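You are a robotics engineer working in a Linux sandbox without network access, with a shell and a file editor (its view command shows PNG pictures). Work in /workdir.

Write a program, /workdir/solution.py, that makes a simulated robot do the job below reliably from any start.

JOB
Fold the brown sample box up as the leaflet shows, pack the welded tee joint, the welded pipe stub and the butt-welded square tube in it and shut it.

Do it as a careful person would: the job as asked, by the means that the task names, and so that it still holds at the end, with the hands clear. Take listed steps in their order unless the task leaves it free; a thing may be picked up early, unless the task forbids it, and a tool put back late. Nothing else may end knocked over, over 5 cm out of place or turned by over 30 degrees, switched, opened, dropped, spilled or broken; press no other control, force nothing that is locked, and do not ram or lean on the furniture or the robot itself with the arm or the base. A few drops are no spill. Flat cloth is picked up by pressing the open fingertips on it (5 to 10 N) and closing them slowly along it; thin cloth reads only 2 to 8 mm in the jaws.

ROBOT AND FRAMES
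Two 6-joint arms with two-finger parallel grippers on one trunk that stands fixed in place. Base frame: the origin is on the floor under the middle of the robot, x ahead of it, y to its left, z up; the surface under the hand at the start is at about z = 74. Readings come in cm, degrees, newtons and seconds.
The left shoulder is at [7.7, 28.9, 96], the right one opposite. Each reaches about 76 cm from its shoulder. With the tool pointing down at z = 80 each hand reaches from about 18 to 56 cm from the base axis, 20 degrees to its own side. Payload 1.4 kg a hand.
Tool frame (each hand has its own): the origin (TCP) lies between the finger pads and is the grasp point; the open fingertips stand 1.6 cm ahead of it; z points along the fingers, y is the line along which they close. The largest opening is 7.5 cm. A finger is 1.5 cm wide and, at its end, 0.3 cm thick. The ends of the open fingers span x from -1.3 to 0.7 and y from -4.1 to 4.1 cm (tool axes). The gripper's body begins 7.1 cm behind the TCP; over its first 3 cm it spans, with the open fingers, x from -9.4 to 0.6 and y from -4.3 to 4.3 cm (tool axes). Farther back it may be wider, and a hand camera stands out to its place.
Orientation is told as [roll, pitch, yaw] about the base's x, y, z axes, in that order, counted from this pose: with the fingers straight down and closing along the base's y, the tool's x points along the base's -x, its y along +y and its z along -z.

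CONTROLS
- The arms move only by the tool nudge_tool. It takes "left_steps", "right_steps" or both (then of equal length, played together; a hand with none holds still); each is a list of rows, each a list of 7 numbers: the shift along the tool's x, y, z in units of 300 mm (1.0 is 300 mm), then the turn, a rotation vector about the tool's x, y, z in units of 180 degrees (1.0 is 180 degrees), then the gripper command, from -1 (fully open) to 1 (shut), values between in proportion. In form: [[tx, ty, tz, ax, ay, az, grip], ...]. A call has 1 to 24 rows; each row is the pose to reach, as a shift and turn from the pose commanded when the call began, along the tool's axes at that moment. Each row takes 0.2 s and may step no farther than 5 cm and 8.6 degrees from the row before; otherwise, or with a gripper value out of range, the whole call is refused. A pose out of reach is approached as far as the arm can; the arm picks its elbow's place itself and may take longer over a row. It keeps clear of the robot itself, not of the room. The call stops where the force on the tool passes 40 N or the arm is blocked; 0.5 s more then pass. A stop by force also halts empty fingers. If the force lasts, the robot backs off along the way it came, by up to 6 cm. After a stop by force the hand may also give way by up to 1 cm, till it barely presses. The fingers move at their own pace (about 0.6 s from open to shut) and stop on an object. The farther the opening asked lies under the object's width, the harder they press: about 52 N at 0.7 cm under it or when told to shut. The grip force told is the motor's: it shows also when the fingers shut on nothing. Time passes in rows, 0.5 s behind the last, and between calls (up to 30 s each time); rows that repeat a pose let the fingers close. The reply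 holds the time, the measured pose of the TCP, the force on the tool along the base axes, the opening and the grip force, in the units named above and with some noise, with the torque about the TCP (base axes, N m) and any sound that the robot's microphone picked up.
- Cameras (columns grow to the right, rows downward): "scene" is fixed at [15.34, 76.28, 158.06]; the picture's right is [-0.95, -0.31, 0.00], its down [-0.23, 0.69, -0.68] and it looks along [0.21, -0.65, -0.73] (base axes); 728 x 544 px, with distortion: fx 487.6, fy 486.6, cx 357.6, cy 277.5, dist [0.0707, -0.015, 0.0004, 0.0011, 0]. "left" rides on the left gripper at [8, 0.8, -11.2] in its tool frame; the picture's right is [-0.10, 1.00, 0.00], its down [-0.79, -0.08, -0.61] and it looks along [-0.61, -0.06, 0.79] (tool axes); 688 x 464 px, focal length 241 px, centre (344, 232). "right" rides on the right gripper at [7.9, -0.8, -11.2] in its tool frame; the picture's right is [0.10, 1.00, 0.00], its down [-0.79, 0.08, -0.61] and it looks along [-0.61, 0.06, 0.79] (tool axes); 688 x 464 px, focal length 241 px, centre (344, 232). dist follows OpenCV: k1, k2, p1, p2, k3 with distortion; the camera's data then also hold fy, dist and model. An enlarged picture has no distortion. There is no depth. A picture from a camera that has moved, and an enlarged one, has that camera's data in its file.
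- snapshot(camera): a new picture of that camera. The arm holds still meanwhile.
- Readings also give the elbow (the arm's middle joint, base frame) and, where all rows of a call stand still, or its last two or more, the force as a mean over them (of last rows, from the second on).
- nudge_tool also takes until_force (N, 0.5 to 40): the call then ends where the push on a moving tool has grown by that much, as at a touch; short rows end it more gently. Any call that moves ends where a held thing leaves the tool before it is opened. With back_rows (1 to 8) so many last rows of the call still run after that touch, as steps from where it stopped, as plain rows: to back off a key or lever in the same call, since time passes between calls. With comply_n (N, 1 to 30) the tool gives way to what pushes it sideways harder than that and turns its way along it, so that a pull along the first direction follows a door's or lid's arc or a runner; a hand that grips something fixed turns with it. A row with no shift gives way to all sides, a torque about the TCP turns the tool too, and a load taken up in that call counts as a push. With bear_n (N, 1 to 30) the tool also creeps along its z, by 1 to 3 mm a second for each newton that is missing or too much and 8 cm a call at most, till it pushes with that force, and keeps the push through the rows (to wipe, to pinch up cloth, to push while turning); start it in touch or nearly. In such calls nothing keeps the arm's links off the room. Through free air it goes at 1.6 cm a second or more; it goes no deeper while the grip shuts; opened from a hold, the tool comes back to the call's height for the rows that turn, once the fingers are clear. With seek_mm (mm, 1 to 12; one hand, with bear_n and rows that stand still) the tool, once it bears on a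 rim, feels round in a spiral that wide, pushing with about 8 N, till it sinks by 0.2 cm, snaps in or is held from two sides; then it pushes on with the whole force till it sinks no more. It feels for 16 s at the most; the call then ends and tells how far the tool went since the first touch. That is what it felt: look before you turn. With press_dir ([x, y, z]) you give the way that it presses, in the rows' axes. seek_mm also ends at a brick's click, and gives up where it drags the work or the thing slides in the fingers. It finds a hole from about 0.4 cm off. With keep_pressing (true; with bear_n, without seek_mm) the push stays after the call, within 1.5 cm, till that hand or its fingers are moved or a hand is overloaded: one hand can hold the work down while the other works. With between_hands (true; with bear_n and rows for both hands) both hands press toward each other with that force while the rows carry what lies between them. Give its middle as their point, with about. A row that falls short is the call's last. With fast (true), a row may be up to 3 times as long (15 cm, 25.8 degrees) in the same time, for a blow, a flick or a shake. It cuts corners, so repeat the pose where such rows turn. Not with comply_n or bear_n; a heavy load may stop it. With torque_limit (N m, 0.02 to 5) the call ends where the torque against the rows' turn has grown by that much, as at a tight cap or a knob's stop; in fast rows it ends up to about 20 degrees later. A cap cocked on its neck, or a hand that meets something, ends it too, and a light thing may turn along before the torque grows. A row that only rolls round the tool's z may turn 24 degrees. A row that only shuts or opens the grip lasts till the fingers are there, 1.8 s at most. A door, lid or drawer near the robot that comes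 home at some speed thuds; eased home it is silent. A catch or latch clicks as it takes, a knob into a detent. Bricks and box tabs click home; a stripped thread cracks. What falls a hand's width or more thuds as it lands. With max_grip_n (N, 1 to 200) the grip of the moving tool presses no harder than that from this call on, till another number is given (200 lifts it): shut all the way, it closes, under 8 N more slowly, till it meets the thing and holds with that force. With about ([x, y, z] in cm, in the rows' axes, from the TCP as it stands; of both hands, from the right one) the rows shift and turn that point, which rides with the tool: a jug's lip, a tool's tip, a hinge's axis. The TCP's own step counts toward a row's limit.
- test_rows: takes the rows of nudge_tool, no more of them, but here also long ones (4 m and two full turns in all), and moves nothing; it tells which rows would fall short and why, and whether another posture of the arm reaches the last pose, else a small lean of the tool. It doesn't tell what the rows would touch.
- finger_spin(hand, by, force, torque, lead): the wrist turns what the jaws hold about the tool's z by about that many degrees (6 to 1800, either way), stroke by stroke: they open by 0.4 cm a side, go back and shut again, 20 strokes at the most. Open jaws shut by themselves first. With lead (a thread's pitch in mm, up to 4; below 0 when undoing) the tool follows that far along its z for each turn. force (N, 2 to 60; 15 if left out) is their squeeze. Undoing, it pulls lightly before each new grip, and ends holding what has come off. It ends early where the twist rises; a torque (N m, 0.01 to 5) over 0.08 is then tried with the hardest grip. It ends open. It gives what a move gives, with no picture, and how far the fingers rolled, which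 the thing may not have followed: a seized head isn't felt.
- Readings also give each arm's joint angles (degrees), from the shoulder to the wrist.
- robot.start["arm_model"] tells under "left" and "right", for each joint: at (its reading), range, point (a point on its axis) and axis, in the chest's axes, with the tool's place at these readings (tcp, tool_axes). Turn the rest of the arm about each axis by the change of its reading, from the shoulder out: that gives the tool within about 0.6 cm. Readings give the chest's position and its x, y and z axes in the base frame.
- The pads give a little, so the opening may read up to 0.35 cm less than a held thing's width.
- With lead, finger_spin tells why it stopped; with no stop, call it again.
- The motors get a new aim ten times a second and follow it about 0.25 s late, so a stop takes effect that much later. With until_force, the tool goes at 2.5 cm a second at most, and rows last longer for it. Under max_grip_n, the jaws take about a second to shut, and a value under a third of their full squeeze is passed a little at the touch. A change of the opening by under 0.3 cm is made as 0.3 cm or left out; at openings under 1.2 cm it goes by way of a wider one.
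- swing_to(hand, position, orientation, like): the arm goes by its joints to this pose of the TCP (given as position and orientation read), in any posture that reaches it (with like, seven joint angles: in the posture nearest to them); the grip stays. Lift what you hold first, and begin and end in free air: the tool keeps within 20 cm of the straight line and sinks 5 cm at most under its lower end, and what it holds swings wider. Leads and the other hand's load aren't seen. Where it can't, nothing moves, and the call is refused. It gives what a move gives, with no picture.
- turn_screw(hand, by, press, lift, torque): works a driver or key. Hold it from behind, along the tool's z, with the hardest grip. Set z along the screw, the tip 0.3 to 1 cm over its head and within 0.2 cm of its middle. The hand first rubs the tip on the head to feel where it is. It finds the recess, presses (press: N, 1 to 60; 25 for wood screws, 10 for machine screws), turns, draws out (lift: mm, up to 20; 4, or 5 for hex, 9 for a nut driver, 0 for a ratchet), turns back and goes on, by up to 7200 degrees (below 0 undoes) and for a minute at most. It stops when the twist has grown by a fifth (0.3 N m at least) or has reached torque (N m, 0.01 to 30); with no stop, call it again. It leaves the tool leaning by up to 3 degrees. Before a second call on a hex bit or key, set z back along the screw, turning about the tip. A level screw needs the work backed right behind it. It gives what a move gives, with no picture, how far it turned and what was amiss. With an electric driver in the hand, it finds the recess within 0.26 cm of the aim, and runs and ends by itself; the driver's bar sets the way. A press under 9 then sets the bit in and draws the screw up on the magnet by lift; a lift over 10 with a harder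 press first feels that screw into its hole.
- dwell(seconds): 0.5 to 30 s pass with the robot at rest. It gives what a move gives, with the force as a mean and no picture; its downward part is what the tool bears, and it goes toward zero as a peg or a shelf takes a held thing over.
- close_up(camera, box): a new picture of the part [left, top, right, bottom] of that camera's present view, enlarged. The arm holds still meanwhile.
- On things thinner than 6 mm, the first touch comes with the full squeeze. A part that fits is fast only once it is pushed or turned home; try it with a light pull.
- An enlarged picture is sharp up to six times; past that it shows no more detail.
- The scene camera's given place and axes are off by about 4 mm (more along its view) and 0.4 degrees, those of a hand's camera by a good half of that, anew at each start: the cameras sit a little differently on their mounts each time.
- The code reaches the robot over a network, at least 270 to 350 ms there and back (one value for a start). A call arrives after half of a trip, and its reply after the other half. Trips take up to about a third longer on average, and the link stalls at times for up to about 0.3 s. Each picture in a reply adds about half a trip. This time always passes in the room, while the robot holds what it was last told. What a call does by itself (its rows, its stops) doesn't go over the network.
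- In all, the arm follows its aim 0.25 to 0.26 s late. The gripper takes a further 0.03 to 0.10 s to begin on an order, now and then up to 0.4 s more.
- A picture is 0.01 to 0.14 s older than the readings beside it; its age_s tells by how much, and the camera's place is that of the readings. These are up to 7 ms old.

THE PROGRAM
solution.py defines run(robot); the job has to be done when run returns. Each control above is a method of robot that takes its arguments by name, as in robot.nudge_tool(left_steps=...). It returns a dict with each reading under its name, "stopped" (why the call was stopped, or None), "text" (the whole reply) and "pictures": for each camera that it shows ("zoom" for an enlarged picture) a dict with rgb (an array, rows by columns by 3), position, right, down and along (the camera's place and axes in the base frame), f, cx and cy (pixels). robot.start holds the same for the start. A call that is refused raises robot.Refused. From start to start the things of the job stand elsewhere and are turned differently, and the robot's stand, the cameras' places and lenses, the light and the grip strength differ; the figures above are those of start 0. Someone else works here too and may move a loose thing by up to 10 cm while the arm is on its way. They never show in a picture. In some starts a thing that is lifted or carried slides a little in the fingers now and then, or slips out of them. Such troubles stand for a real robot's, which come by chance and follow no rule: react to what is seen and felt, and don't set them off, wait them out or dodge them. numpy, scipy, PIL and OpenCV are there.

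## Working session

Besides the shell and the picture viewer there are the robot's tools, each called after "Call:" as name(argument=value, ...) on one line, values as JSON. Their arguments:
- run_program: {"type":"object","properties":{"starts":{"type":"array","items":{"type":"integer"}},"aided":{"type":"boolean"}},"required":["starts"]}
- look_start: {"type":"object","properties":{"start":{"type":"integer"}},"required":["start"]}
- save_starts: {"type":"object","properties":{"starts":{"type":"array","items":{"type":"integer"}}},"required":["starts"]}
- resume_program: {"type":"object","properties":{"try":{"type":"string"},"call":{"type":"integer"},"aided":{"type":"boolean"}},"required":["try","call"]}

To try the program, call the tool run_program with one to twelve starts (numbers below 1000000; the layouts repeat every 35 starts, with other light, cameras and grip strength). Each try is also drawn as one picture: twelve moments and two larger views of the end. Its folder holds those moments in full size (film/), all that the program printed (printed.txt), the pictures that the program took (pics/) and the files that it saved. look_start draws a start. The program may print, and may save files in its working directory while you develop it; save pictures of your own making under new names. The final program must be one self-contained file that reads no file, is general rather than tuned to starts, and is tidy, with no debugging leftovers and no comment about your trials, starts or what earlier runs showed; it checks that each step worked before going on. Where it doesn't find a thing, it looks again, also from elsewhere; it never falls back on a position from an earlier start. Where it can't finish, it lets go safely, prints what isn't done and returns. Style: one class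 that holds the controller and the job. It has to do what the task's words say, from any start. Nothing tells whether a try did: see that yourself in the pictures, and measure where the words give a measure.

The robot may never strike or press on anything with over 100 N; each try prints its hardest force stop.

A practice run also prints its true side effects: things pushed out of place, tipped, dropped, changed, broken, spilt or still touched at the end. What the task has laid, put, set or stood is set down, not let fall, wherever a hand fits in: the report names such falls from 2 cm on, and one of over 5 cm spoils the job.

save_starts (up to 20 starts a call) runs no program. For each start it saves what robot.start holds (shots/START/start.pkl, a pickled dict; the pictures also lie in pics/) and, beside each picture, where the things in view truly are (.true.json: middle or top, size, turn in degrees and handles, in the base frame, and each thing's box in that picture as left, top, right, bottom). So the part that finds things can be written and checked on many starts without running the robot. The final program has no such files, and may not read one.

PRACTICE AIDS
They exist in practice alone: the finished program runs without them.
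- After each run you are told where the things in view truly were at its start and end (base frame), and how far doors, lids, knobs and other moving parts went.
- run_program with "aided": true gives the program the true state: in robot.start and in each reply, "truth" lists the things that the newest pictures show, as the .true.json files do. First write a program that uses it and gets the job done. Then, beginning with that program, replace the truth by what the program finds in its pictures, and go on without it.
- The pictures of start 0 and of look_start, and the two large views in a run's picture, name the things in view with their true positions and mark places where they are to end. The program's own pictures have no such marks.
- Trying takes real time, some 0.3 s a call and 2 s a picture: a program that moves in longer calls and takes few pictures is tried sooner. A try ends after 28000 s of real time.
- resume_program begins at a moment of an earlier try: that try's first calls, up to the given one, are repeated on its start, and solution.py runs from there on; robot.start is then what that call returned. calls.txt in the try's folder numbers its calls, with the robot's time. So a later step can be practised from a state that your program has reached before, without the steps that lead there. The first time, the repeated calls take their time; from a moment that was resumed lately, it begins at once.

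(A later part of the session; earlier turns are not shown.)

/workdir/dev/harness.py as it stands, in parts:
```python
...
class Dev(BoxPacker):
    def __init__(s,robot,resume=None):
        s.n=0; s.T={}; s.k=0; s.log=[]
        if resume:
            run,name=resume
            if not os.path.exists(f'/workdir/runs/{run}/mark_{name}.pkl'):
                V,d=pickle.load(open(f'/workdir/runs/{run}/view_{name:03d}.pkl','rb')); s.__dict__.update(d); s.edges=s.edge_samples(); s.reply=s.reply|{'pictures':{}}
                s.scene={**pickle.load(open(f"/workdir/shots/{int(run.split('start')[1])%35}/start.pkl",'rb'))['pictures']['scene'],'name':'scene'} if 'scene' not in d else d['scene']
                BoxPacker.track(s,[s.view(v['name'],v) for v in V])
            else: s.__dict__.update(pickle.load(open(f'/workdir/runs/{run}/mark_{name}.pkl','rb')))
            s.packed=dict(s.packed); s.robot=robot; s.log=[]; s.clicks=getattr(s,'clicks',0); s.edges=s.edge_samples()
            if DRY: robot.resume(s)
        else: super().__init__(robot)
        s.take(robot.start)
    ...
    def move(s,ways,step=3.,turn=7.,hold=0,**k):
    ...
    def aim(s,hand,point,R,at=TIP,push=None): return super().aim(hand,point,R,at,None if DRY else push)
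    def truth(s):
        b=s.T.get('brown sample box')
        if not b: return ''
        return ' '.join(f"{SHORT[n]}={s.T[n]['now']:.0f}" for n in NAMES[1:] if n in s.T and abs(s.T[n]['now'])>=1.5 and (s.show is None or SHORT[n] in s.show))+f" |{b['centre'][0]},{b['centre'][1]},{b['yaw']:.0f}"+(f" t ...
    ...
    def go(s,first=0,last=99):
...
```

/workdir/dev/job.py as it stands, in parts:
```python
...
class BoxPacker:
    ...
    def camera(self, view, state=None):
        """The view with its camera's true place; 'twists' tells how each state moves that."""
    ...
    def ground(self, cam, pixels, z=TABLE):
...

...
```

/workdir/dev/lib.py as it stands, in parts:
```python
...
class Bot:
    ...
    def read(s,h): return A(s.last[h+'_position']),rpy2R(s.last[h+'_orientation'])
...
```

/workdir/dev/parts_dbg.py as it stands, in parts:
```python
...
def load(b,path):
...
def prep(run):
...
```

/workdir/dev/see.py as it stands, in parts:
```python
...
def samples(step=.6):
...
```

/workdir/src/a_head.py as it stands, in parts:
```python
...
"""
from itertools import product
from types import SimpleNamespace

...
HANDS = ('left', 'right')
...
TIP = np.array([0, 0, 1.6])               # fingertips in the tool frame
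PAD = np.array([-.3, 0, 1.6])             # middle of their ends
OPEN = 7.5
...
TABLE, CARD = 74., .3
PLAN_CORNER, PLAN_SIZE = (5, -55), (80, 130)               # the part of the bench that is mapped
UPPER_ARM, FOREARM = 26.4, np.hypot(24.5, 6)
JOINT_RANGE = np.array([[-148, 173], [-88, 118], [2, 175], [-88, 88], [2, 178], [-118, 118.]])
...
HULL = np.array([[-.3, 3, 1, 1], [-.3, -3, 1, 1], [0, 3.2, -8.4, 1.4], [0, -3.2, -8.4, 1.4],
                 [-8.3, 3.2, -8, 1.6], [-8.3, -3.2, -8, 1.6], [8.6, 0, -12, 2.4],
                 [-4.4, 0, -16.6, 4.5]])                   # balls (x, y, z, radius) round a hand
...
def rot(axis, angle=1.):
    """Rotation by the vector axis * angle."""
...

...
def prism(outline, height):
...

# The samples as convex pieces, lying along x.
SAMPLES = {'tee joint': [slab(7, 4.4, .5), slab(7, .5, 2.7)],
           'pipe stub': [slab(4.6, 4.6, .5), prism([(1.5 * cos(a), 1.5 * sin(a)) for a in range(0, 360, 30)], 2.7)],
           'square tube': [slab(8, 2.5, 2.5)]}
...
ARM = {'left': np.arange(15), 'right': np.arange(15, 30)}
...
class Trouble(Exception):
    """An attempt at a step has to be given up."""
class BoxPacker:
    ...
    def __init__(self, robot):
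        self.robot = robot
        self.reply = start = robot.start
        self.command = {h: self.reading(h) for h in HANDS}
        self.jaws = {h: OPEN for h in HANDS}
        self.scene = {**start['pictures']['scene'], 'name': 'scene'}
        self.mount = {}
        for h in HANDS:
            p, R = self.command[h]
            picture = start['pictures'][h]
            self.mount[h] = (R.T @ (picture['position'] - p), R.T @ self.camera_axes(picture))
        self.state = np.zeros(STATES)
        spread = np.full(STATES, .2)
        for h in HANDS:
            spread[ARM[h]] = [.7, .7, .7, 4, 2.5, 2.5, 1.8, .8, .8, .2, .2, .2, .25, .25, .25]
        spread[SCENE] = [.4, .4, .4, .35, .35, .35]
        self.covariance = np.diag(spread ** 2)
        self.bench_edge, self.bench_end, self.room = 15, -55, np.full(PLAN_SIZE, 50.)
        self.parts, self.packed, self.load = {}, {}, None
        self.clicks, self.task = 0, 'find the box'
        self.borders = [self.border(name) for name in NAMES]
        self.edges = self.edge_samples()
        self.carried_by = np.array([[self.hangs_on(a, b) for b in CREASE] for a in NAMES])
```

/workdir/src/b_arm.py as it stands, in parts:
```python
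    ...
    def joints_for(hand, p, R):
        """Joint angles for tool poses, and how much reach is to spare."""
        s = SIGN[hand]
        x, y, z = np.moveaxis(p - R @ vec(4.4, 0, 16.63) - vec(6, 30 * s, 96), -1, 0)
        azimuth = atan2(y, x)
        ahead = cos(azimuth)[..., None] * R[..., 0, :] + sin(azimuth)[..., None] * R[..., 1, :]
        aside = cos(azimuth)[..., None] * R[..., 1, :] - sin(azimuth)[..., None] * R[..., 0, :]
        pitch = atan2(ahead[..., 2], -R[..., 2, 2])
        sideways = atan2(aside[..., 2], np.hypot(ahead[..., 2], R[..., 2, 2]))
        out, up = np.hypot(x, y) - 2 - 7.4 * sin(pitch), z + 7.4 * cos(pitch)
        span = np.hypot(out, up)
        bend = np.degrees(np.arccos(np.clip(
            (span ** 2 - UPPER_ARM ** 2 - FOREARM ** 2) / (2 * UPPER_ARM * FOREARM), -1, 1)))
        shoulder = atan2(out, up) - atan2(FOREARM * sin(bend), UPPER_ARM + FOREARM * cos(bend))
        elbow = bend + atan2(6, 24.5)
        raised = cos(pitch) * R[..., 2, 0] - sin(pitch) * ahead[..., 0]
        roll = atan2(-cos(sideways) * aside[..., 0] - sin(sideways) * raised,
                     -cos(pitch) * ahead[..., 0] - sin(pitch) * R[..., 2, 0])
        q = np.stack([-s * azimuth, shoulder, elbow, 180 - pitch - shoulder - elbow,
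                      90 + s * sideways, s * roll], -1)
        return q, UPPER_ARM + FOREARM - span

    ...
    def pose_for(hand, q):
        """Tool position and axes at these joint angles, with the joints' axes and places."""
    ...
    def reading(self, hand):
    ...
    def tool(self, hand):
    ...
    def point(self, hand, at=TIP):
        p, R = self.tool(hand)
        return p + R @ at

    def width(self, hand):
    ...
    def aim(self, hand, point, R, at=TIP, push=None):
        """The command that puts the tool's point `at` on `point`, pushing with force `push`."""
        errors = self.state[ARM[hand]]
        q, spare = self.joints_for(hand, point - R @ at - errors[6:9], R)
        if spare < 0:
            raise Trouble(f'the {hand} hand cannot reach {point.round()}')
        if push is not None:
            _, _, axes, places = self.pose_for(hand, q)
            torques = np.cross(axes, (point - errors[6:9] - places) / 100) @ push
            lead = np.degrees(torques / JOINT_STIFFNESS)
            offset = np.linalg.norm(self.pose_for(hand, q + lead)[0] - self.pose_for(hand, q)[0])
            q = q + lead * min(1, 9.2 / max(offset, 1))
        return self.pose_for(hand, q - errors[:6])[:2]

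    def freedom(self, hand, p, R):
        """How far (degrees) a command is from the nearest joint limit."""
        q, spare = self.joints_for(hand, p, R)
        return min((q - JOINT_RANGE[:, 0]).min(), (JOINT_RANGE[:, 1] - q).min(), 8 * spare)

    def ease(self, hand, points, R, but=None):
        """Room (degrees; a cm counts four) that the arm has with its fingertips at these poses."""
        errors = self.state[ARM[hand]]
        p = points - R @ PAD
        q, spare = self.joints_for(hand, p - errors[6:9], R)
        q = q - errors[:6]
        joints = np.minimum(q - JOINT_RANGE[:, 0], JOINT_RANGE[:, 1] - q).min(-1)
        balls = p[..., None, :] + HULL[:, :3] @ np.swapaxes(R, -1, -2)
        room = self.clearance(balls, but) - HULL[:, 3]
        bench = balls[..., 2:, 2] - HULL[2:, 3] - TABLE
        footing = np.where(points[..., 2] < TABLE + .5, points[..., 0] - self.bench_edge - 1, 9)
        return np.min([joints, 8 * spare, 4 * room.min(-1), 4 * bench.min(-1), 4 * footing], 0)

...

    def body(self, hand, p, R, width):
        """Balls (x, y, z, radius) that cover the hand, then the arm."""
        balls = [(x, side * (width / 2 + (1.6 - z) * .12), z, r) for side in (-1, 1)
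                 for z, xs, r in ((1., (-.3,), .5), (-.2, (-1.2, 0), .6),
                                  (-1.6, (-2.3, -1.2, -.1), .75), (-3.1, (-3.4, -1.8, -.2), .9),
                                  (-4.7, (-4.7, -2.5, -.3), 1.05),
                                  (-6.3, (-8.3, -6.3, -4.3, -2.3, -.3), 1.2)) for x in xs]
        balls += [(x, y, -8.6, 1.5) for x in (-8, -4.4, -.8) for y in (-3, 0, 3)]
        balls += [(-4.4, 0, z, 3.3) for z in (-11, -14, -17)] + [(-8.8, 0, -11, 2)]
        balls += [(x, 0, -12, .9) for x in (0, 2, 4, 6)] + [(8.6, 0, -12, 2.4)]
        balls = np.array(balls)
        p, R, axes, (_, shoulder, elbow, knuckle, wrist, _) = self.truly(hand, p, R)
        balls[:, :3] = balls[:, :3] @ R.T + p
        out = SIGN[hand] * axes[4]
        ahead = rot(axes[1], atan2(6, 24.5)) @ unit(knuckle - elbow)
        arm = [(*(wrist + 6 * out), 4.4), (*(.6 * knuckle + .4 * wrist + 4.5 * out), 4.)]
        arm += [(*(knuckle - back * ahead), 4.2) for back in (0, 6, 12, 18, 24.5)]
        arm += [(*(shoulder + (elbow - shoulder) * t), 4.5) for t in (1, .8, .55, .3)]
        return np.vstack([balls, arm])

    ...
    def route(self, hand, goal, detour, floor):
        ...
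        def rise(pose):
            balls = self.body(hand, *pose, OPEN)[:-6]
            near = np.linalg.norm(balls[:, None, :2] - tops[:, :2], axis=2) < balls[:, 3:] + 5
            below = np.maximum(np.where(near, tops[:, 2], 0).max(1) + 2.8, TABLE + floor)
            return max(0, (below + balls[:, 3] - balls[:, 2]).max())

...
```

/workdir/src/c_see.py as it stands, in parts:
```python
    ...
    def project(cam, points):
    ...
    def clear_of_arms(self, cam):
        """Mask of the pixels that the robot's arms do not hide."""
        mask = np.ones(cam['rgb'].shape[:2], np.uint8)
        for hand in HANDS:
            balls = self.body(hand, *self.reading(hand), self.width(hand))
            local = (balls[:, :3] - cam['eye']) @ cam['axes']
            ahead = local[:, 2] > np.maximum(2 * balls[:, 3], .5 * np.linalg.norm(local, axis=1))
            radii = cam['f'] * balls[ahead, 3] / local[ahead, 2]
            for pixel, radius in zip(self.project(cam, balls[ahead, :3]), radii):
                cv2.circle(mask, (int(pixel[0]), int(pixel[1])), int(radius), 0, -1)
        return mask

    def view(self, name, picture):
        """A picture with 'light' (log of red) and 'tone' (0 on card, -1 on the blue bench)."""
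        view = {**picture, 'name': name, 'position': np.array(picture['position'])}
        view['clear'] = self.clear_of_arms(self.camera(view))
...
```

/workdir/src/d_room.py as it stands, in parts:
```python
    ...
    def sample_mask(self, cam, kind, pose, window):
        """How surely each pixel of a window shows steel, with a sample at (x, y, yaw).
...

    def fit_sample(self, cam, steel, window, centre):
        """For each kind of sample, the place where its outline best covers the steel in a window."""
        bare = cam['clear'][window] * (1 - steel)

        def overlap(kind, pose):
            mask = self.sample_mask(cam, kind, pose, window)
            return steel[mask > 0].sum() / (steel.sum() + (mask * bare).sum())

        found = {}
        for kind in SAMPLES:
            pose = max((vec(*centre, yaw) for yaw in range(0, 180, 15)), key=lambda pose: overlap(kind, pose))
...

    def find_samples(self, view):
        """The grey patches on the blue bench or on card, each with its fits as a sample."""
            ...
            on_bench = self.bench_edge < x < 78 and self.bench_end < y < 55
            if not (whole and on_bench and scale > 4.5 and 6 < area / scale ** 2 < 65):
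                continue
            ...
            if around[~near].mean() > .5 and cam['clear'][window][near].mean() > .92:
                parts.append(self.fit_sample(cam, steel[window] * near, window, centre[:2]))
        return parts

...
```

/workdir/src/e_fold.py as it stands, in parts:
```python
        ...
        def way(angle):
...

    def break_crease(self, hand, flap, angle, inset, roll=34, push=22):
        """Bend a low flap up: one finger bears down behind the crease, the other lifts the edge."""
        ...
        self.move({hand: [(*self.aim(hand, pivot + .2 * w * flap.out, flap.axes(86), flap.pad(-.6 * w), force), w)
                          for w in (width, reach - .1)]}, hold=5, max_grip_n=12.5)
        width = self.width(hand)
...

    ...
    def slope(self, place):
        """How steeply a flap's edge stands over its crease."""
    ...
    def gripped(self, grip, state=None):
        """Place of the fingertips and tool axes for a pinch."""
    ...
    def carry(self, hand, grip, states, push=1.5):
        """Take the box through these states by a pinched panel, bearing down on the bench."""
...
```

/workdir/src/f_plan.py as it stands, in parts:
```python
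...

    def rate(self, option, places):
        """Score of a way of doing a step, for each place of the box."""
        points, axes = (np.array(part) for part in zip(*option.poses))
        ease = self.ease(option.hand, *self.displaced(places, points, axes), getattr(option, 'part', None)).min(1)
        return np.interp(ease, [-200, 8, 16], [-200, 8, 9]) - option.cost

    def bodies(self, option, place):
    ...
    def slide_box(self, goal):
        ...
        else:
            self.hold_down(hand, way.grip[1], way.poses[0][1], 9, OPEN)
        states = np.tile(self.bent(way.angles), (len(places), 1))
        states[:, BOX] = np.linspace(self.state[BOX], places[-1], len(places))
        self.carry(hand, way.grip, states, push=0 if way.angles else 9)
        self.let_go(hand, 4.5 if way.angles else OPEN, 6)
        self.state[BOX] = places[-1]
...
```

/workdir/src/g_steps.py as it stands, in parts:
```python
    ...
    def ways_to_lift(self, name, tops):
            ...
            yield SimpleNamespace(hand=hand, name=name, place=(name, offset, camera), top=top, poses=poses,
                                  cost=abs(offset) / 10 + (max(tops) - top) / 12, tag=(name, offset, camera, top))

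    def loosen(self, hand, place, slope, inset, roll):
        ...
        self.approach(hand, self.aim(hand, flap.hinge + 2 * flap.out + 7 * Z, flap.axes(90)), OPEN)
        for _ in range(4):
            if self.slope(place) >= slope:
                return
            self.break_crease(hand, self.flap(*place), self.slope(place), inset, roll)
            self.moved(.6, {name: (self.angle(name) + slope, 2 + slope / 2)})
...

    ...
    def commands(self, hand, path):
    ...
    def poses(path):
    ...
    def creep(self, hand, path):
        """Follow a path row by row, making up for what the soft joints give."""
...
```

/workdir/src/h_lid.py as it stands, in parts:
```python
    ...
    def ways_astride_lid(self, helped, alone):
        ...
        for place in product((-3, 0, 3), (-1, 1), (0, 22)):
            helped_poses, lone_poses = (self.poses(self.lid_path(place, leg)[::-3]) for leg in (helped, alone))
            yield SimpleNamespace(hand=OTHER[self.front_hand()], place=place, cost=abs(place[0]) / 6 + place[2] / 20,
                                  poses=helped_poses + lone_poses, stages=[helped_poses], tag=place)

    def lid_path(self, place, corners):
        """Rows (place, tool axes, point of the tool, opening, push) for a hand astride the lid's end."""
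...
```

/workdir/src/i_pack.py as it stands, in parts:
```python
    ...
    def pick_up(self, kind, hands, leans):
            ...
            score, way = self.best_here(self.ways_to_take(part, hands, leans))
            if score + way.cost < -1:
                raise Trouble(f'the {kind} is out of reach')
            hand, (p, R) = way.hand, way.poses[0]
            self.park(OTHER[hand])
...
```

Call:
resume_program(try="092_start62", call=25)

```text
start 62: the program ran to its end; ended at 44 s after 0 calls; force stops 0; side effects: none; picture: runs/094_start62/film.png
truly, at the start (base frame, cm): brown sample box middle [42.6, 14.8, 74.1], turned 8.0 degrees; welded tee joint middle [27.0, -19.1, 75.3], turned 24.0 degrees; brown sample box inside top [42.5, 15.0, 74.3], turned 8.0 degrees; welded pipe stub middle [38.2, -19.8, 75.3], turned 172.0 degrees; butt-welded square tube middle [48.7, -13.4, 75.2], turned 116.0 degrees; brown sample box left side middle [29.9, 13.2, 74.1], turned to 0.0 degrees (shut 90.0, open 0.0); brown sample box left front ear middle [31.4, 2.0, 74.1], turned to -0.0 degrees (shut 90.0, open 0.0); brown sample box left back ear middle [28.4, 24.3, 74.1], turned to 0.0 degrees (shut 90.0, open 0.0); brown sample box front wall middle [44.1, 3.6, 74.1], turned to -0.0 degrees (shut 90.0, open 0.0); brown sample box wall top middle [44.4, 0.7, 74.1], turned to -0.0 degrees (shut 90.0, open 0.0); brown sample box back wall middle [41.1, 26.1, 74.1], turned to -0.0 degrees (shut 90.0, open 0.0); brown sample box inner wall middle [44.8, -2.3, 74.1], turned to -0.0 degrees (shut 90.0, open 0.0); brown sample box right side middle [55.3, 16.5, 74.1], turned to 0.0 degrees (shut 90.0, open 0.0); brown sample box left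 lid wing middle [27.9, 35.6, 74.1], turned to 0.0 degrees (shut 90.0, open 0.0); brown sample box right front ear middle [56.7, 5.4, 74.1], turned to -0.0 degrees (shut 90.0, open 0.0); brown sample box lid middle [39.6, 36.8, 74.1], turned to 0.0 degrees (shut 90.0, open 0.0)
truly, at the end (base frame, cm): brown sample box middle [42.6, 14.8, 74.1], turned 8.0 degrees; welded tee joint middle [27.0, -19.1, 75.3], turned 24.0 degrees; brown sample box inside top [42.5, 15.0, 74.3], turned 8.0 degrees; welded pipe stub middle [38.2, -19.8, 75.3], turned 172.0 degrees; butt-welded square tube middle [44.1, -29.9, 75.2], turned 180.0 degrees; brown sample box inner wall middle [44.8, -2.3, 74.1], turned to -0.0 degrees (shut 90.0, open 0.0); brown sample box wall top middle [44.4, 0.7, 74.1], turned to -0.0 degrees (shut 90.0, open 0.0); brown sample box front wall middle [44.1, 3.6, 74.1], turned to -0.0 degrees (shut 90.0, open 0.0); brown sample box left front ear middle [31.4, 2.0, 74.1], turned to -0.0 degrees (shut 90.0, open 0.0); brown sample box right front ear middle [56.7, 5.4, 74.1], turned to -0.0 degrees (shut 90.0, open 0.0); tape dispenser middle [82.0, -32.0, 77.6], turned -78.0 degrees; brown sample box left lid wing middle [27.9, 35.6, 74.1], turned to 0.0 degrees (shut 90.0, open 0.0)
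truly, parts that move: brown sample box left side turns from 90 (shut) to 0 (open) degrees: 0 at the start, 0 to 0 on the way, 0 at the end; brown sample box left front ear turns from 90 (shut) to 0 (open) degrees: -0 at the start, -0 to -0 on the way, -0 at the end; brown sample box left back ear turns from 90 (shut) to 0 (open) degrees: 0 at the start, 0 to 0 on the way, 0 at the end; brown sample box front wall turns from 90 (shut) to 0 (open) degrees: -0 at the start, -0 to -0 on the way, -0 at the end; brown sample box wall top turns from 90 (shut) to 0 (open) degrees: -0 at the start, -0 to -0 on the way, -0 at the end; brown sample box back wall turns from 90 (shut) to 0 (open) degrees: -0 at the start, -0 to -0 on the way, -0 at the end; brown sample box inner wall turns from 90 (shut) to 0 (open) degrees: -0 at the start, -0 to -0 on the way, -0 at the end; brown sample box right side turns from 90 (shut) to 0 (open) degrees: 0 at the start, 0 to 0 on the way, 0 at the end
21:35:20 43.4
```

```bash
cd /workdir; for s in 62 48 67; do echo == $s; grep -v "^\[" runs/092_start$s/printed.txt | cut -c1-170 | awk '{k=substr($0,1,22); gsub(/[0-9]/,"",k); if (k!=last) print; last=k}' | head -60; done
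```

```text
== 62
MARK move the samples aside call 27 t 44.8
STOPPED 47 stopped in row 9 (left hand): the arm was blocked (hand on something o
MARK fold the sides up call 119 t 352.1
MARK fold in the front ears call 156 t 451.9
MARK fold in the back ears call 182 t 559.7
MARK held call 222 t 640.6
MARK raised call 235 t 663.6
MARK rolled call 248 t 686.6
NOTE 259 heard: click, click
MARK roll the front wall call 265 t 720.4
NOTE 318 left hand out of reach, approached as far as the arm can: row 4 (row 4: the arm would meet the robot's body; short by 0.5 cm and 1.0 degrees)
STOPPED 336 stopped in row 3 (left hand): the force on the tool passed its limit a
NOTE 336 left hand out of reach, approached as far as the arm can: row 2 (row 2: the arm would meet the robot's body; short by 1.0 cm and 2.0 degrees)
fold up the lid wings: the left lid wing does not lift
NOTE 353 left hand out of reach, approached as far as the arm can: row 3 (row 3: the arm would meet the robot's body; short by 1.0 cm and 2.0 degrees)
WARN call 362 gap 53.9 joint 28 plat 0.8
NOTE 362 left hand out of reach, approached as far as the arm can: row 1 (row 1: the arm would meet the robot's body; short by 0.7 cm and 1.0 degrees)
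STOPPED 363 stopped in row 4 (left hand): the force on the tool passed its limit a
NOTE 371 left hand out of reach, approached as far as the arm can: row 3 (row 3: the arm would meet the robot's body; short by 0.5 cm and 1.0 degrees)
STOPPED 372 stopped in row 3 (left hand): the force on the tool passed its limit a
NOTE 380 left hand out of reach, approached as far as the arm can: row 3 (row 3: the arm would meet the robot's body; short by 0.9 cm and 2.0 degrees)
fold up the lid wings: the left lid wing does not lift
MARK fold up the lid wings call 445 t 1088.5
MARK fold up the lid flap call 469 t 1140.9
MARK raise the back wall call 513 t 1258.5
pack the samples: the square tube is out of reach
NOT DONE pack the samples no attempt worked
WARN call 578 gap -0.5 joint 47 plat 7.5
MARK over call 581 t 1388.8
shut the lid: the box is not where it was
WARN call 607 gap 30.9 joint 0 plat 18.4
WARN call 621 gap -0.8 joint 15 plat 19.3
MARK over call 624 t 1494.4
STOPPED 631 stopped in row 3 (left hand): the held thing left the tool; the comman
shut the lid: the box is not seen
WARN call 660 gap -0.1 joint 38 plat 14.6
NOTE 662 right hand out of reach, approached as far as the arm can: row 2 (row 2: the arm would meet the other arm; short by 0.5 cm and 1.0 degrees)
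MARK over call 665 t 1589.3
MARK shut the lid call 680 t 1624.9
== 48
move the samples aside: the square tube was missed
NOT DONE move the samples aside no attempt worked
MARK fold the sides up call 184 t 429.5
MARK fold in the front ears call 225 t 551.3
MARK fold in the back ears call 256 t 674.8
MARK held call 290 t 755.1
MARK raised call 303 t 777.5
MARK rolled call 316 t 803.0
NOTE 327 heard: click, click
MARK roll the front wall call 334 t 839.7
STOPPED 353 stopped in row 9 (left hand): the arm was blocked (hand on something o
fold up the lid wings: the left lid wing was missed
MARK fold up the lid wings call 475 t 1177.3
MARK fold up the lid flap call 499 t 1231.3
MARK raise the back wall call 543 t 1352.9
pack the samples: the tee joint is not where it was
NOT DONE pack the samples no attempt worked
WARN call 591 gap 0.4 joint 38 plat 10.7
MARK over call 595 t 1447.5
STOPPED 599 stopped in row 3 (left hand): the held thing left the tool; the comman
NOTE 609 heard: thud
shut the lid: the box is not seen
NOT DONE shut the lid no attempt worked
== 67
MARK move the samples aside call 35 t 62.8
MARK fold the sides up call 115 t 281.9
MARK fold in the front ears call 142 t 366.1
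MARK fold in the back ears call 179 t 497.6
MARK held call 199 t 540.1
MARK raised call 212 t 563.9
MARK rolled call 225 t 588.3
NOTE 229 heard: click, click
MARK roll the front wall call 243 t 624.4
MARK fold up the lid wings call 321 t 820.4
MARK fold up the lid flap call 345 t 873.5
raise the back wall: the right hand cannot reach [38. 11. 92.]
NOT DONE raise the back wall no attempt worked
MARK pack the samples call 494 t 1205.0
NOTE 525 left hand out of reach, approached as far as the arm can: row 4 (row 4: the arm would meet the other arm; short by 1.1 cm and 0.0 degrees)
MARK over call 528 t 1280.1
NOTE 556 right hand out of reach, approached as far as the arm can: row 10 (row 10: the arm would meet the other arm; short by 1.6 cm and 0.0 degrees)
WARN call 557 gap -1.2 joint 44 plat 5.7
NOTE 557 right hand out of reach, approached as far as the arm can: row 1 (row 1: the arm would meet the other arm; short by 1.3 cm and 2.0 degrees)
NOTE 558 left hand out of reach, approached as far as the arm can: row 2 (row 2: the arm would meet the other arm; short by 1.0 cm and 0.0 degrees)
MARK over call 562 t 1354.0
STOPPED 566 stopped in row 2 (right hand): the held thing left the tool; the comma
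WARN call 573 gap 12.5 joint 18 plat 0.8
STOPPED 574 stopped in row 2 (right hand): the held thing left the tool; the comma
WARN call 575 gap 11.3 joint 8 plat 0.5
NOTE 575 right hand out of reach, approached as far as the arm can: row 3 (row 3: the arm would meet the robot's body; short by 0.3 cm and 0.0 degrees)
WARN call 576 gap 11.4 joint 14 plat 0.8
NOTE 576 right hand out of reach, approached as far as the arm can: row 1 (row 1: the arm would meet the robot's body; short by 1.2 cm and 2.0 degrees)
shut the lid: the right hand cannot reach [32. 11. 94.]
WARN call 581 gap 9.6 joint 0 plat 3.6
shut the lid: the box is not seen
WARN call 614 gap -0.0 joint 26 plat 8.7
NOTE 614 left hand out of reach, approached as far as the arm can: row 1 (row 1: the arm would meet the other arm; short by 0.4 cm and 1.0 degrees)
MARK over call 617 t 1479.7
STOPPED 622 stopped in row 3 (right hand): the held thing left the tool; the comma
WARN call 626 gap 13.9 joint 1 plat 4.3
STOPPED 626 stopped in row 3 (right hand): the held thing left the tool; the comma
WARN call 627 gap 13.9 joint 1 plat 4.3
shut the lid: the right hand cannot reach [37. 12. 82.]
WARN call 628 gap 14.1 joint 0 plat 5.7
shut the lid: the right hand cannot reach [36. 13. 89.]
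NOT DONE shut the lid no attempt worked
WARN call 629 gap 13.7 joint 1 plat 5.3
Traceback (most recent call last):
  File "/workdir/dev/harness.py", line 112, in go
    try: st()
         ~~^^
  File "/workdir/dev/job.py", line 1861, in <lambda>
    yield lambda: self.fold('shut the lid', {'back wall': 84, 'lid': 86}, lambda _: self.shut_lid())
                  ~~~~~~~~~^^^^^^^^^^^^^^^^^^^^^^^^^^^^^^^^^^^^^^^^^^^^^^^^^^^^^^^^^^^^^^^^^^^^^^^^^
  File "/workdir/dev/job.py", line 1840, in fold
    self.achieve(task, self.short_of(least), action, least)
    ~~~~~~~~~~~~^^^^^^^^^^^^^^^^^^^^^^^^^^^^^^^^^^^^^^^^^^^
  File "/workdir/dev/job.py", line 1833, in achieve
    raise Trouble('no attempt worked')
job.Trouble: no attempt worked

During handling of the above exception, another exception occurred:

Traceback (most recent call last):
```

```bash
cd /workdir; cp -r src src_old13; python3 - <<'E'
import re
def sub(f,a,b,n=1):
    s=open(f).read(); assert s.count(a)>=1,(f,a); assert n!=1 or s.count(a)==1,(f,a,s.count(a)); open(f,'w').write(s.replace(a,b))
A,B,C,D,E,F,G,H,I,J,R='src/a_head.py src/b_arm.py src/c_see.py src/d_find.py src/e_fold.py src/f_plan.py src/g_steps.py src/h_lid.py src/i_pack.py src/j_job.py src/d_room.py'.split()
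sub(A,"from itertools import product\n","from collections import Counter\nfrom itertools import product\n")
sub(A,"        self.clicks, self.task = 0, 'find the box'\n","        self.clicks, self.task, self.tried = 0, 'find the box', Counter()\n")
sub(B,"(2 * UPPER_ARM * FOREARM), -1, 1)))","(2 * UPPER_ARM * FOREARM), -1, .99)))")
sub(B,"        if spare < 0:\n","        if spare < -2:\n")
sub(B,"        return self.pose_for(hand, q - errors[:6])[:2]\n","        return self.in_range(hand, q - errors[:6])\n")
sub(B,'''    def freedom(self, hand, p, R):
        """How far (degrees) a command is from the nearest joint limit."""
        q, spare = self.joints_for(hand, p, R)
        return min((q - JOINT_RANGE[:, 0]).min(), (JOINT_RANGE[:, 1] - q).min(), 8 * spare)

''','''    def in_range(self, hand, q):
        """The command for these joint angles, as far as the joints go."""
        return self.pose_for(hand, np.clip(q, *JOINT_RANGE.T))[:2]

    def shifted(self, hand, shift):
        """The command that comes nearest to moving the hand by `shift` from where it is."""
        p, R = self.reading(hand)
        return self.in_range(hand, self.joints_for(hand, p + shift, R)[0])

''')
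s=open(B).read(); i=s.index('    def ease('); j=s.index('    def body(')
s=s[:i]+'''    def ease(self, hand, points, R, parts):
        """Room (degrees; a cm counts four) that the arm has with its fingertips at these poses."""
        errors = self.state[ARM[hand]]
        p = points - R @ PAD
        q, spare = self.joints_for(hand, p - errors[6:9], R)
        q = q - errors[:6]
        joints = np.minimum(q - JOINT_RANGE[:, 0], JOINT_RANGE[:, 1] - q).min(-1)
        balls = p[..., None, :] + HULL[:, :3] @ np.swapaxes(R, -1, -2)
        pressing = points[..., 2:] < TABLE + 1
        room = self.clearance(balls, parts, berth=3 * pressing) - HULL[:, 3]
        bench = balls[..., 2:, 2] - HULL[2:, 3] - TABLE
        footing = np.where(pressing, balls[..., :2, 0] - self.bench_edge - 1.5, 9)
        return np.min([joints, 8 * spare, 4 * room.min(-1), 4 * bench.min(-1), 6 * footing.min(-1)], 0)

    @staticmethod
    def beside(part, points):
        """Distance of points from a sample, seen from above."""
        local = (points[..., :2] - part.centre) @ rot(Z, part.yaw)[:2, :2]
        return np.linalg.norm(np.maximum(abs(local) - SAMPLES[part.kind][0][-1, :2], 0), axis=-1)

    def clearance(self, points, parts=None, berth=0):
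        """Distance from the robot's own platform, the wall, what stands on the bench and loose samples."""
        x, y, z = np.moveaxis(points, -1, 0)
        platform = np.hypot(np.maximum(x - 15, 0), np.maximum(abs(z - 89) - 3, 0)) - berth
        standing = map_coordinates(self.room, [x - PLAN_CORNER[0], y - PLAN_CORNER[1]], order=1, mode='nearest')
        lying = [np.maximum(self.beside(part, points) - .5, z - TABLE - 2)
                 for part in (self.parts.values() if parts is None else parts)]
        return np.min([platform, y - self.bench_end, standing + .2 * (z - TABLE), *lying], 0)

'''+s[j:]
open(B,'w').write(s)
sub(B,"max(1) + 2.8, TABLE + floor)\n            return max(0, (below + balls[:, 3] - balls[:, 2]).max())",
      "max(1) + 2.8, TABLE + floor)\n            return max(0, (below + balls[:, 3] - balls[:, 2]).max() + 2 * bool(self.load))")
sub(F,"getattr(option, 'part', None)).min(1)","getattr(option, 'parts', None)).min(1)")
sub(E,'''        p, R = self.tool(hand)
        self.move({hand: [self.aim(hand, p - back * R[:, 2], R, 0 * TIP)]})
''','''        self.move({hand: [self.shifted(hand, -back * self.tool(hand)[1][:, 2])]})
''')
sub(E,'''        p, R = self.tool(hand)
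        self.move({hand: [self.aim(hand, p, R, 0 * TIP), self.aim(hand, p + up * Z, R, 0 * TIP)]}, step=2)
''','''        self.move({hand: [self.shifted(hand, rise * Z) for rise in (0, up)]}, step=2)
''')
sub(E,"    def break_crease(self, hand, flap, angle, inset, roll=34, push=22):","    def break_crease(self, hand, flap, angle, inset, roll, grip, push=22):")
sub(E,"hold=5, max_grip_n=12.5)","hold=5, max_grip_n=grip)")
sub(G,"        for _ in range(4):\n            if self.slope(place) >= slope:","        for grip in (12.5, 12.5, 14.5, 16.5):\n            if self.slope(place) >= slope:")
sub(G,"self.slope(place), inset, roll)","self.slope(place), inset, roll, grip)")
sub(G,'''                                  cost=abs(offset) / 10 + (max(tops) - top) / 12, tag=(name, offset, camera, top))
''','''                                  cost=abs(offset) / 10 + (max(tops) - top) / 12, tag=(name, offset, camera, top),
                                  key=(hand, name, offset, camera))
''')
# variation after failures
sub(F,"        return np.interp(ease, [-200, 8, 16], [-200, 8, 9]) - option.cost\n","        return np.interp(ease, [-200, 8, 16], [-200, 8, 9]) - self.cost(option)\n")
sub(F,'''    def rate(self, option, places):''','''    def cost(self, option):
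        """What speaks against a way of doing a step; one that had to be repeated counts as worse."""
        return option.cost + 1.5 * self.tried[getattr(option, 'key', None)]

    def rate(self, option, places):''')
sub(F,"        if score + way.cost < -1:\n            raise Trouble('the box cannot be brought within reach')\n",
      "        if score + self.cost(way) < -1:\n            raise Trouble('the box cannot be brought within reach')\n        self.tried.update([way.key] if hasattr(way, 'key') else [])\n")
# sliding
sub(F,"way.poses[0][1], 9, OPEN)","way.poses[0][1], 6, OPEN)")
sub(F,"        self.carry(hand, way.grip, states, push=0 if way.angles else 9)\n",
'''        poses = [self.gripped(way.grip, state) for state in states]
        run = poses[-1][0] - poses[0][0]
        force = 0 * Z if way.angles else 2.5 * run / max(2, np.linalg.norm(run)) - 6 * Z
        path = [(*pose, PAD, self.jaws[hand], force) for pose in poses]
        self.move({hand: self.commands(hand, path[:-1])}, turn=6)
        self.creep(hand, path[-1:])
''')
sub(H,"self.poses(self.lid_path(place, leg)[::-3]) for leg in (helped, alone))","self.poses(self.lid_path(place, leg)) for leg in (helped, alone))")
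sub(H,"stages=[helped_poses], tag=place)","stages=[helped_poses[::-3]], tag=place)")
# own gripper
sub(C,'''                cv2.circle(mask, (int(pixel[0]), int(pixel[1])), int(radius), 0, -1)
''','''                cv2.circle(mask, (int(pixel[0]), int(pixel[1])), int(radius), 0, -1)
        if cam['name'] in HANDS:
            (p, R), half = cam['tool'], self.width(cam['name']) / 2
            for piece in (PALM, FINGER + half * Y, (FINGER + half * Y) * [1, -1, 1]):
                cv2.fillConvexPoly(mask, cv2.convexHull(np.int32(self.project(cam, p + piece @ R.T))), 0)
''')
sub(A,"# The samples as convex","""# Convex covers of a gripper's body, and of a finger (y counts from its pad).
PALM = prism(product((-9.4, .9), (-4.8, 4.8)), -3) - 6.7 * Z
FINGER = np.array([(x, y, z) for z, xs, ys in ((1.7, (-1.2, .7), (-.1, .5)), (-5.7, (-8, .9), (-.1, 2.9)),
                                               (-7.5, (-8, .9), (-.1, 2.9))) for x in xs for y in ys])
# The samples as convex""")
sub('dev/harness.py',"    def truth(s):","    def freedom(s,hand,p,R):\n        q,spare=s.joints_for(hand,p,R); return min((q-JOINT_RANGE[:,0]).min(),(JOINT_RANGE[:,1]-q).min(),8*spare)\n    def truth(s):")
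sub('dev/harness.py',"s.packed=dict(s.packed);","s.packed=dict(s.packed); s.tried=getattr(s,'tried',Counter());")
E
cat dev/parts_dbg.py; cat dev/parts_all.py; ls runs/092_start48/pics | sed -n 1,60p | tr '\n' ' '
```

```text
import sys,glob; sys.path.insert(0,'/workdir/dev')
from harness import *
def load(b,path):
    j=json.load(open(path[:-4]+'.json')); j={k:np.array(v) if isinstance(v,list) else v for k,v in j.items()}; j['rgb']=cv2.imread(path)[...,::-1]
    name=path.split('_')[-1][:-4].replace('zoom','scene')
    b.reply=dict(b.reply)
    def put(h,p,R): b.reply[h+'_position']=p; b.reply[h+'_orientation']=Rotation.from_matrix(R@DOWN).as_euler('xyz',degrees=True); b.reply[h+'_gripper_width']=7.5
    for h in HANDS: put(h,*b.pose_for(h,PARKED[h])[:2])
    if name!='scene':
        o,m=b.mount[name]; R=b.camera_axes(j)@m.T; put(name,j['position']-R@o,R)
    return b.view(name,j)
def prep(run):
    n=int(run.split('start')[1]); m=Mock(n); b=Dev(m); b.bench_edge,b.bench_end=15,-50
    t=b.T['brown sample box']; b.state[BOX]=[*t['centre'][:2],t['yaw']]
    return b
if __name__=='__main__':
  I=[]
  for a in sys.argv[1:]:
    run,k=a.split(':'); b=prep(run); v=load(b,glob.glob(f'runs/{run}/pics/{k}_*.png')[0]); cam=b.camera(v)
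    P=b.find_samples(v); print(a,[(p.kind,p.centre.round(1),round(p.match,2)) for p in P])
    st=b.steel(cam) if hasattr(b,'steel') else None
    im=v['rgb'][...,::-1]; t=cv2.applyColorMap(np.clip((v['tone']+1.3)*170,0,255).astype(np.uint8),cv2.COLORMAP_JET)*v['clear'][...,None]
    I.append(np.vstack([cv2.resize(x,(600,420)) for x in (im,t)]))
  cv2.imwrite('/tmp/a.png',np.hstack(I))
import sys; sys.path.insert(0,'/workdir/dev')
from parts_dbg import *
def show(b,v,tag,off=0):
    T={n:t for n,t in b.T.items() if 'weld' in n}; o=''
    for p in b.find_samples(v):
        k=min(T,key=lambda k:np.linalg.norm(T[k]['centre'][:2]-p.centre+off)); d=np.linalg.norm(T[k]['centre'][:2]-p.centre+off)
        a=abs(wrap(p.yaw-T[k]['yaw'],180))
        o+=f" {p.kind[:2]}{p.match*100:.0f}"+(f"(d{d:.1f})" if d>.9 else '')+(f"(a{a:.0f})" if a>7 and 'stub' not in k else '')+('' if p.kind in k else '(WRONG)')
    return f' |{tag}{o}' if o else ''
for run in sorted(glob.glob('runs/091*')):
    run=run[5:]; b=prep(run); print(run,''.join(show(b,load(b,p),p[-12:-4].split('/')[-1]) for p in sorted(glob.glob(f'runs/{run}/pics/*.png')) if '/000' not in p))
for n in range(0,35,2):
    m=Mock(n); b=Dev(m); V=[b.view(c,m.start['pictures'][c]) for c in ('scene','left','right')]; b.find_blank(V)
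    print(n,''.join(show(b,v,v['name'][0],b.gauge[:2]) for v in V))
000_left.json 000_left.png 000_right.json 000_right.png 000_scene.json 000_scene.png 005_scene.json 005_scene.png 006_left.json 006_left.png 007_right.json 007_right.png 008_zoom.json 008_zoom.png 011_right.json 011_right.png 021_right.json 021_right.png 024_zoom.json 024_zoom.png 025_right.json 025_right.png 028_right.json 028_right.png 043_right.json 043_right.png 046_right.json 046_right.png 051_zoom.json 051_zoom.png 052_right.json 052_right.png 053_zoom.json 053_zoom.png 056_right.json 056_right.png 058_right.json 058_right.png 061_right.json 061_right.png 064_right.json 064_right.png 072_zoom.json 072_zoom.png 073_left.json 073_left.png 082_zoom.json 082_zoom.png 083_left.json 083_left.png 084_scene.json 084_scene.png 086_zoom.json 086_zoom.png 087_left.json 087_left.png 096_zoom.json 096_zoom.png 097_left.json 097_left.png 
```

```bash
cd /workdir; python3 - <<'E'
def sub(f,a,b,n=1):
    s=open(f).read(); assert s.count(a)>=1,(f,a); assert n!=1 or s.count(a)==1,(f,a,s.count(a)); open(f,'w').write(s.replace(a,b))
R,I='src/d_room.py','src/i_pack.py'
s=open(R).read(); i=s.index('    def fit_sample('); j=s.index('    def find_samples(')
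s=s[:i]+'''    def fit_sample(self, cam, steel, window, own):
        """For each kind of sample, the place where its outline best covers the steel `own` in a window."""
        bare, steel = cam['clear'][window] * (1 - steel), steel * own
        middle = np.argwhere(own).mean(0)[::-1] + [window[1].start, window[0].start]
        centre = self.ground(cam, middle + .5, TABLE + 1.1)[:2]

        def overlap(kind, pose):
            mask = self.sample_mask(cam, kind, pose, window)
            return steel[mask > 0].sum() / (steel.sum() + (mask * bare).sum())

        found = {}
        for kind in SAMPLES:
            pose = max((vec(*centre, yaw) for yaw in range(0, 180, 15)), key=lambda pose: overlap(kind, pose))
            for size in (.8, .8, .4, .4, .4, .2, .2, .1):
                for step in np.diag([size, size, 12 * size]):
                    pose = max((pose, pose - step, pose + step), key=lambda pose: overlap(kind, pose))
            found[kind] = SimpleNamespace(kind=kind, centre=pose[:2], yaw=pose[2], match=overlap(kind, pose))
        return found

    def fit_pair(self, cam, steel, window, patch):
        """Fits for a patch that is two samples side by side: each takes what the other leaves over."""
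        def best(fits):
            return max(fits.values(), key=lambda part: part.match)

        def leftover(part):
            covered = self.sample_mask(cam, part.kind, (*part.centre, part.yaw), window) > 0
            rest = cv2.morphologyEx(np.uint8(patch & ~covered), cv2.MORPH_OPEN, np.ones((7, 7))) > 0
            return self.fit_sample(cam, steel, window, rest if rest.any() else patch)

        offsets = np.moveaxis(np.indices(patch.shape), 0, -1) - np.argwhere(patch).mean(0)
        pairs = []
        for angle in range(0, 360, 60):
            first = self.fit_sample(cam, steel, window, patch & (offsets @ vec(cos(angle), sin(angle)) > 0))
            second = leftover(best(first))
            pairs.append([leftover(best(second)), second])
        return max(pairs, key=lambda pair: min(best(fits).match for fits in pair))

'''+s[j:]
open(R,'w').write(s)
sub(R,"6 < area / scale ** 2 < 65):","6 < area / scale ** 2 < 100):")
sub(R,"                parts.append(self.fit_sample(cam, steel[window] * near, window, centre[:2]))\n",
'''                fits = self.fit_sample(cam, steel[window] * near, window, near)
                merged = area / scale ** 2 > 32 and max(part.match for part in fits.values()) < .7
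                parts += self.fit_pair(cam, steel[window] * near, window, near) if merged else [fits]
''')
E
cat > dev/parts_dbg2.py <<'E'
import sys; sys.path.insert(0,'/workdir/dev')
from parts_dbg import *
I=[]
for a in sys.argv[1:]:
    run,k=a.split(':'); b=prep(run); v=load(b,glob.glob(f'runs/{run}/pics/{k}_*.png')[0]); cam=b.camera(v)
    t=time.process_time(); P=[max(f.values(),key=lambda p:p.match) for f in b.find_samples(v)]; print(a,f'{time.process_time()-t:.1f}s',[(p.kind,p.centre.round(1),round(p.yaw),round(float(p.match),2)) for p in P])
    im=(v['rgb'][...,::-1]*(.6+.4*v['clear'][...,None])).astype(np.uint8).copy(); im[v['clear']==0,2]+=60
    for p in P:
        m=b.sample_mask(cam,p.kind,(*p.centre,p.yaw),(slice(0,im.shape[0]),slice(0,im.shape[1])))>0
        cv2.drawContours(im,cv2.findContours(np.uint8(m),0,1)[0],-1,(0,255,0),1)
    I.append(cv2.resize(im,(600,405)))
I+=[0*I[0]]*(-len(I)%3)
cv2.imwrite('/tmp/a.png',np.vstack([np.hstack(I[i:i+3]) for i in range(0,len(I),3)]))
E
R=092_start48; python3 dev/parts_dbg2.py $R:021 $R:025 $R:028 $R:046 $R:051 $R:058
```

```text
092_start48:021 0.1s [('square tube', array([ 68.6, -27.2]), 90, 0.86)]
092_start48:025 0.1s [('tee joint', array([ 39. , -23.6]), 75, 0.94), ('pipe stub', array([ 52.1, -24.5]), 43, 0.86)]
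092_start48:028 0.1s [('square tube', array([ 68.4, -27.3]), 89, 0.89)]
092_start48:046 0.9s [('tee joint', array([ 38.2, -25.6]), 75, 0.8), ('square tube', array([ 42.9, -29.7]), -4, 0.94), ('pipe stub', array([ 39.2, -34.4]), 69, 0.94)]
092_start48:051 0.1s []
092_start48:058 0.1s []
```

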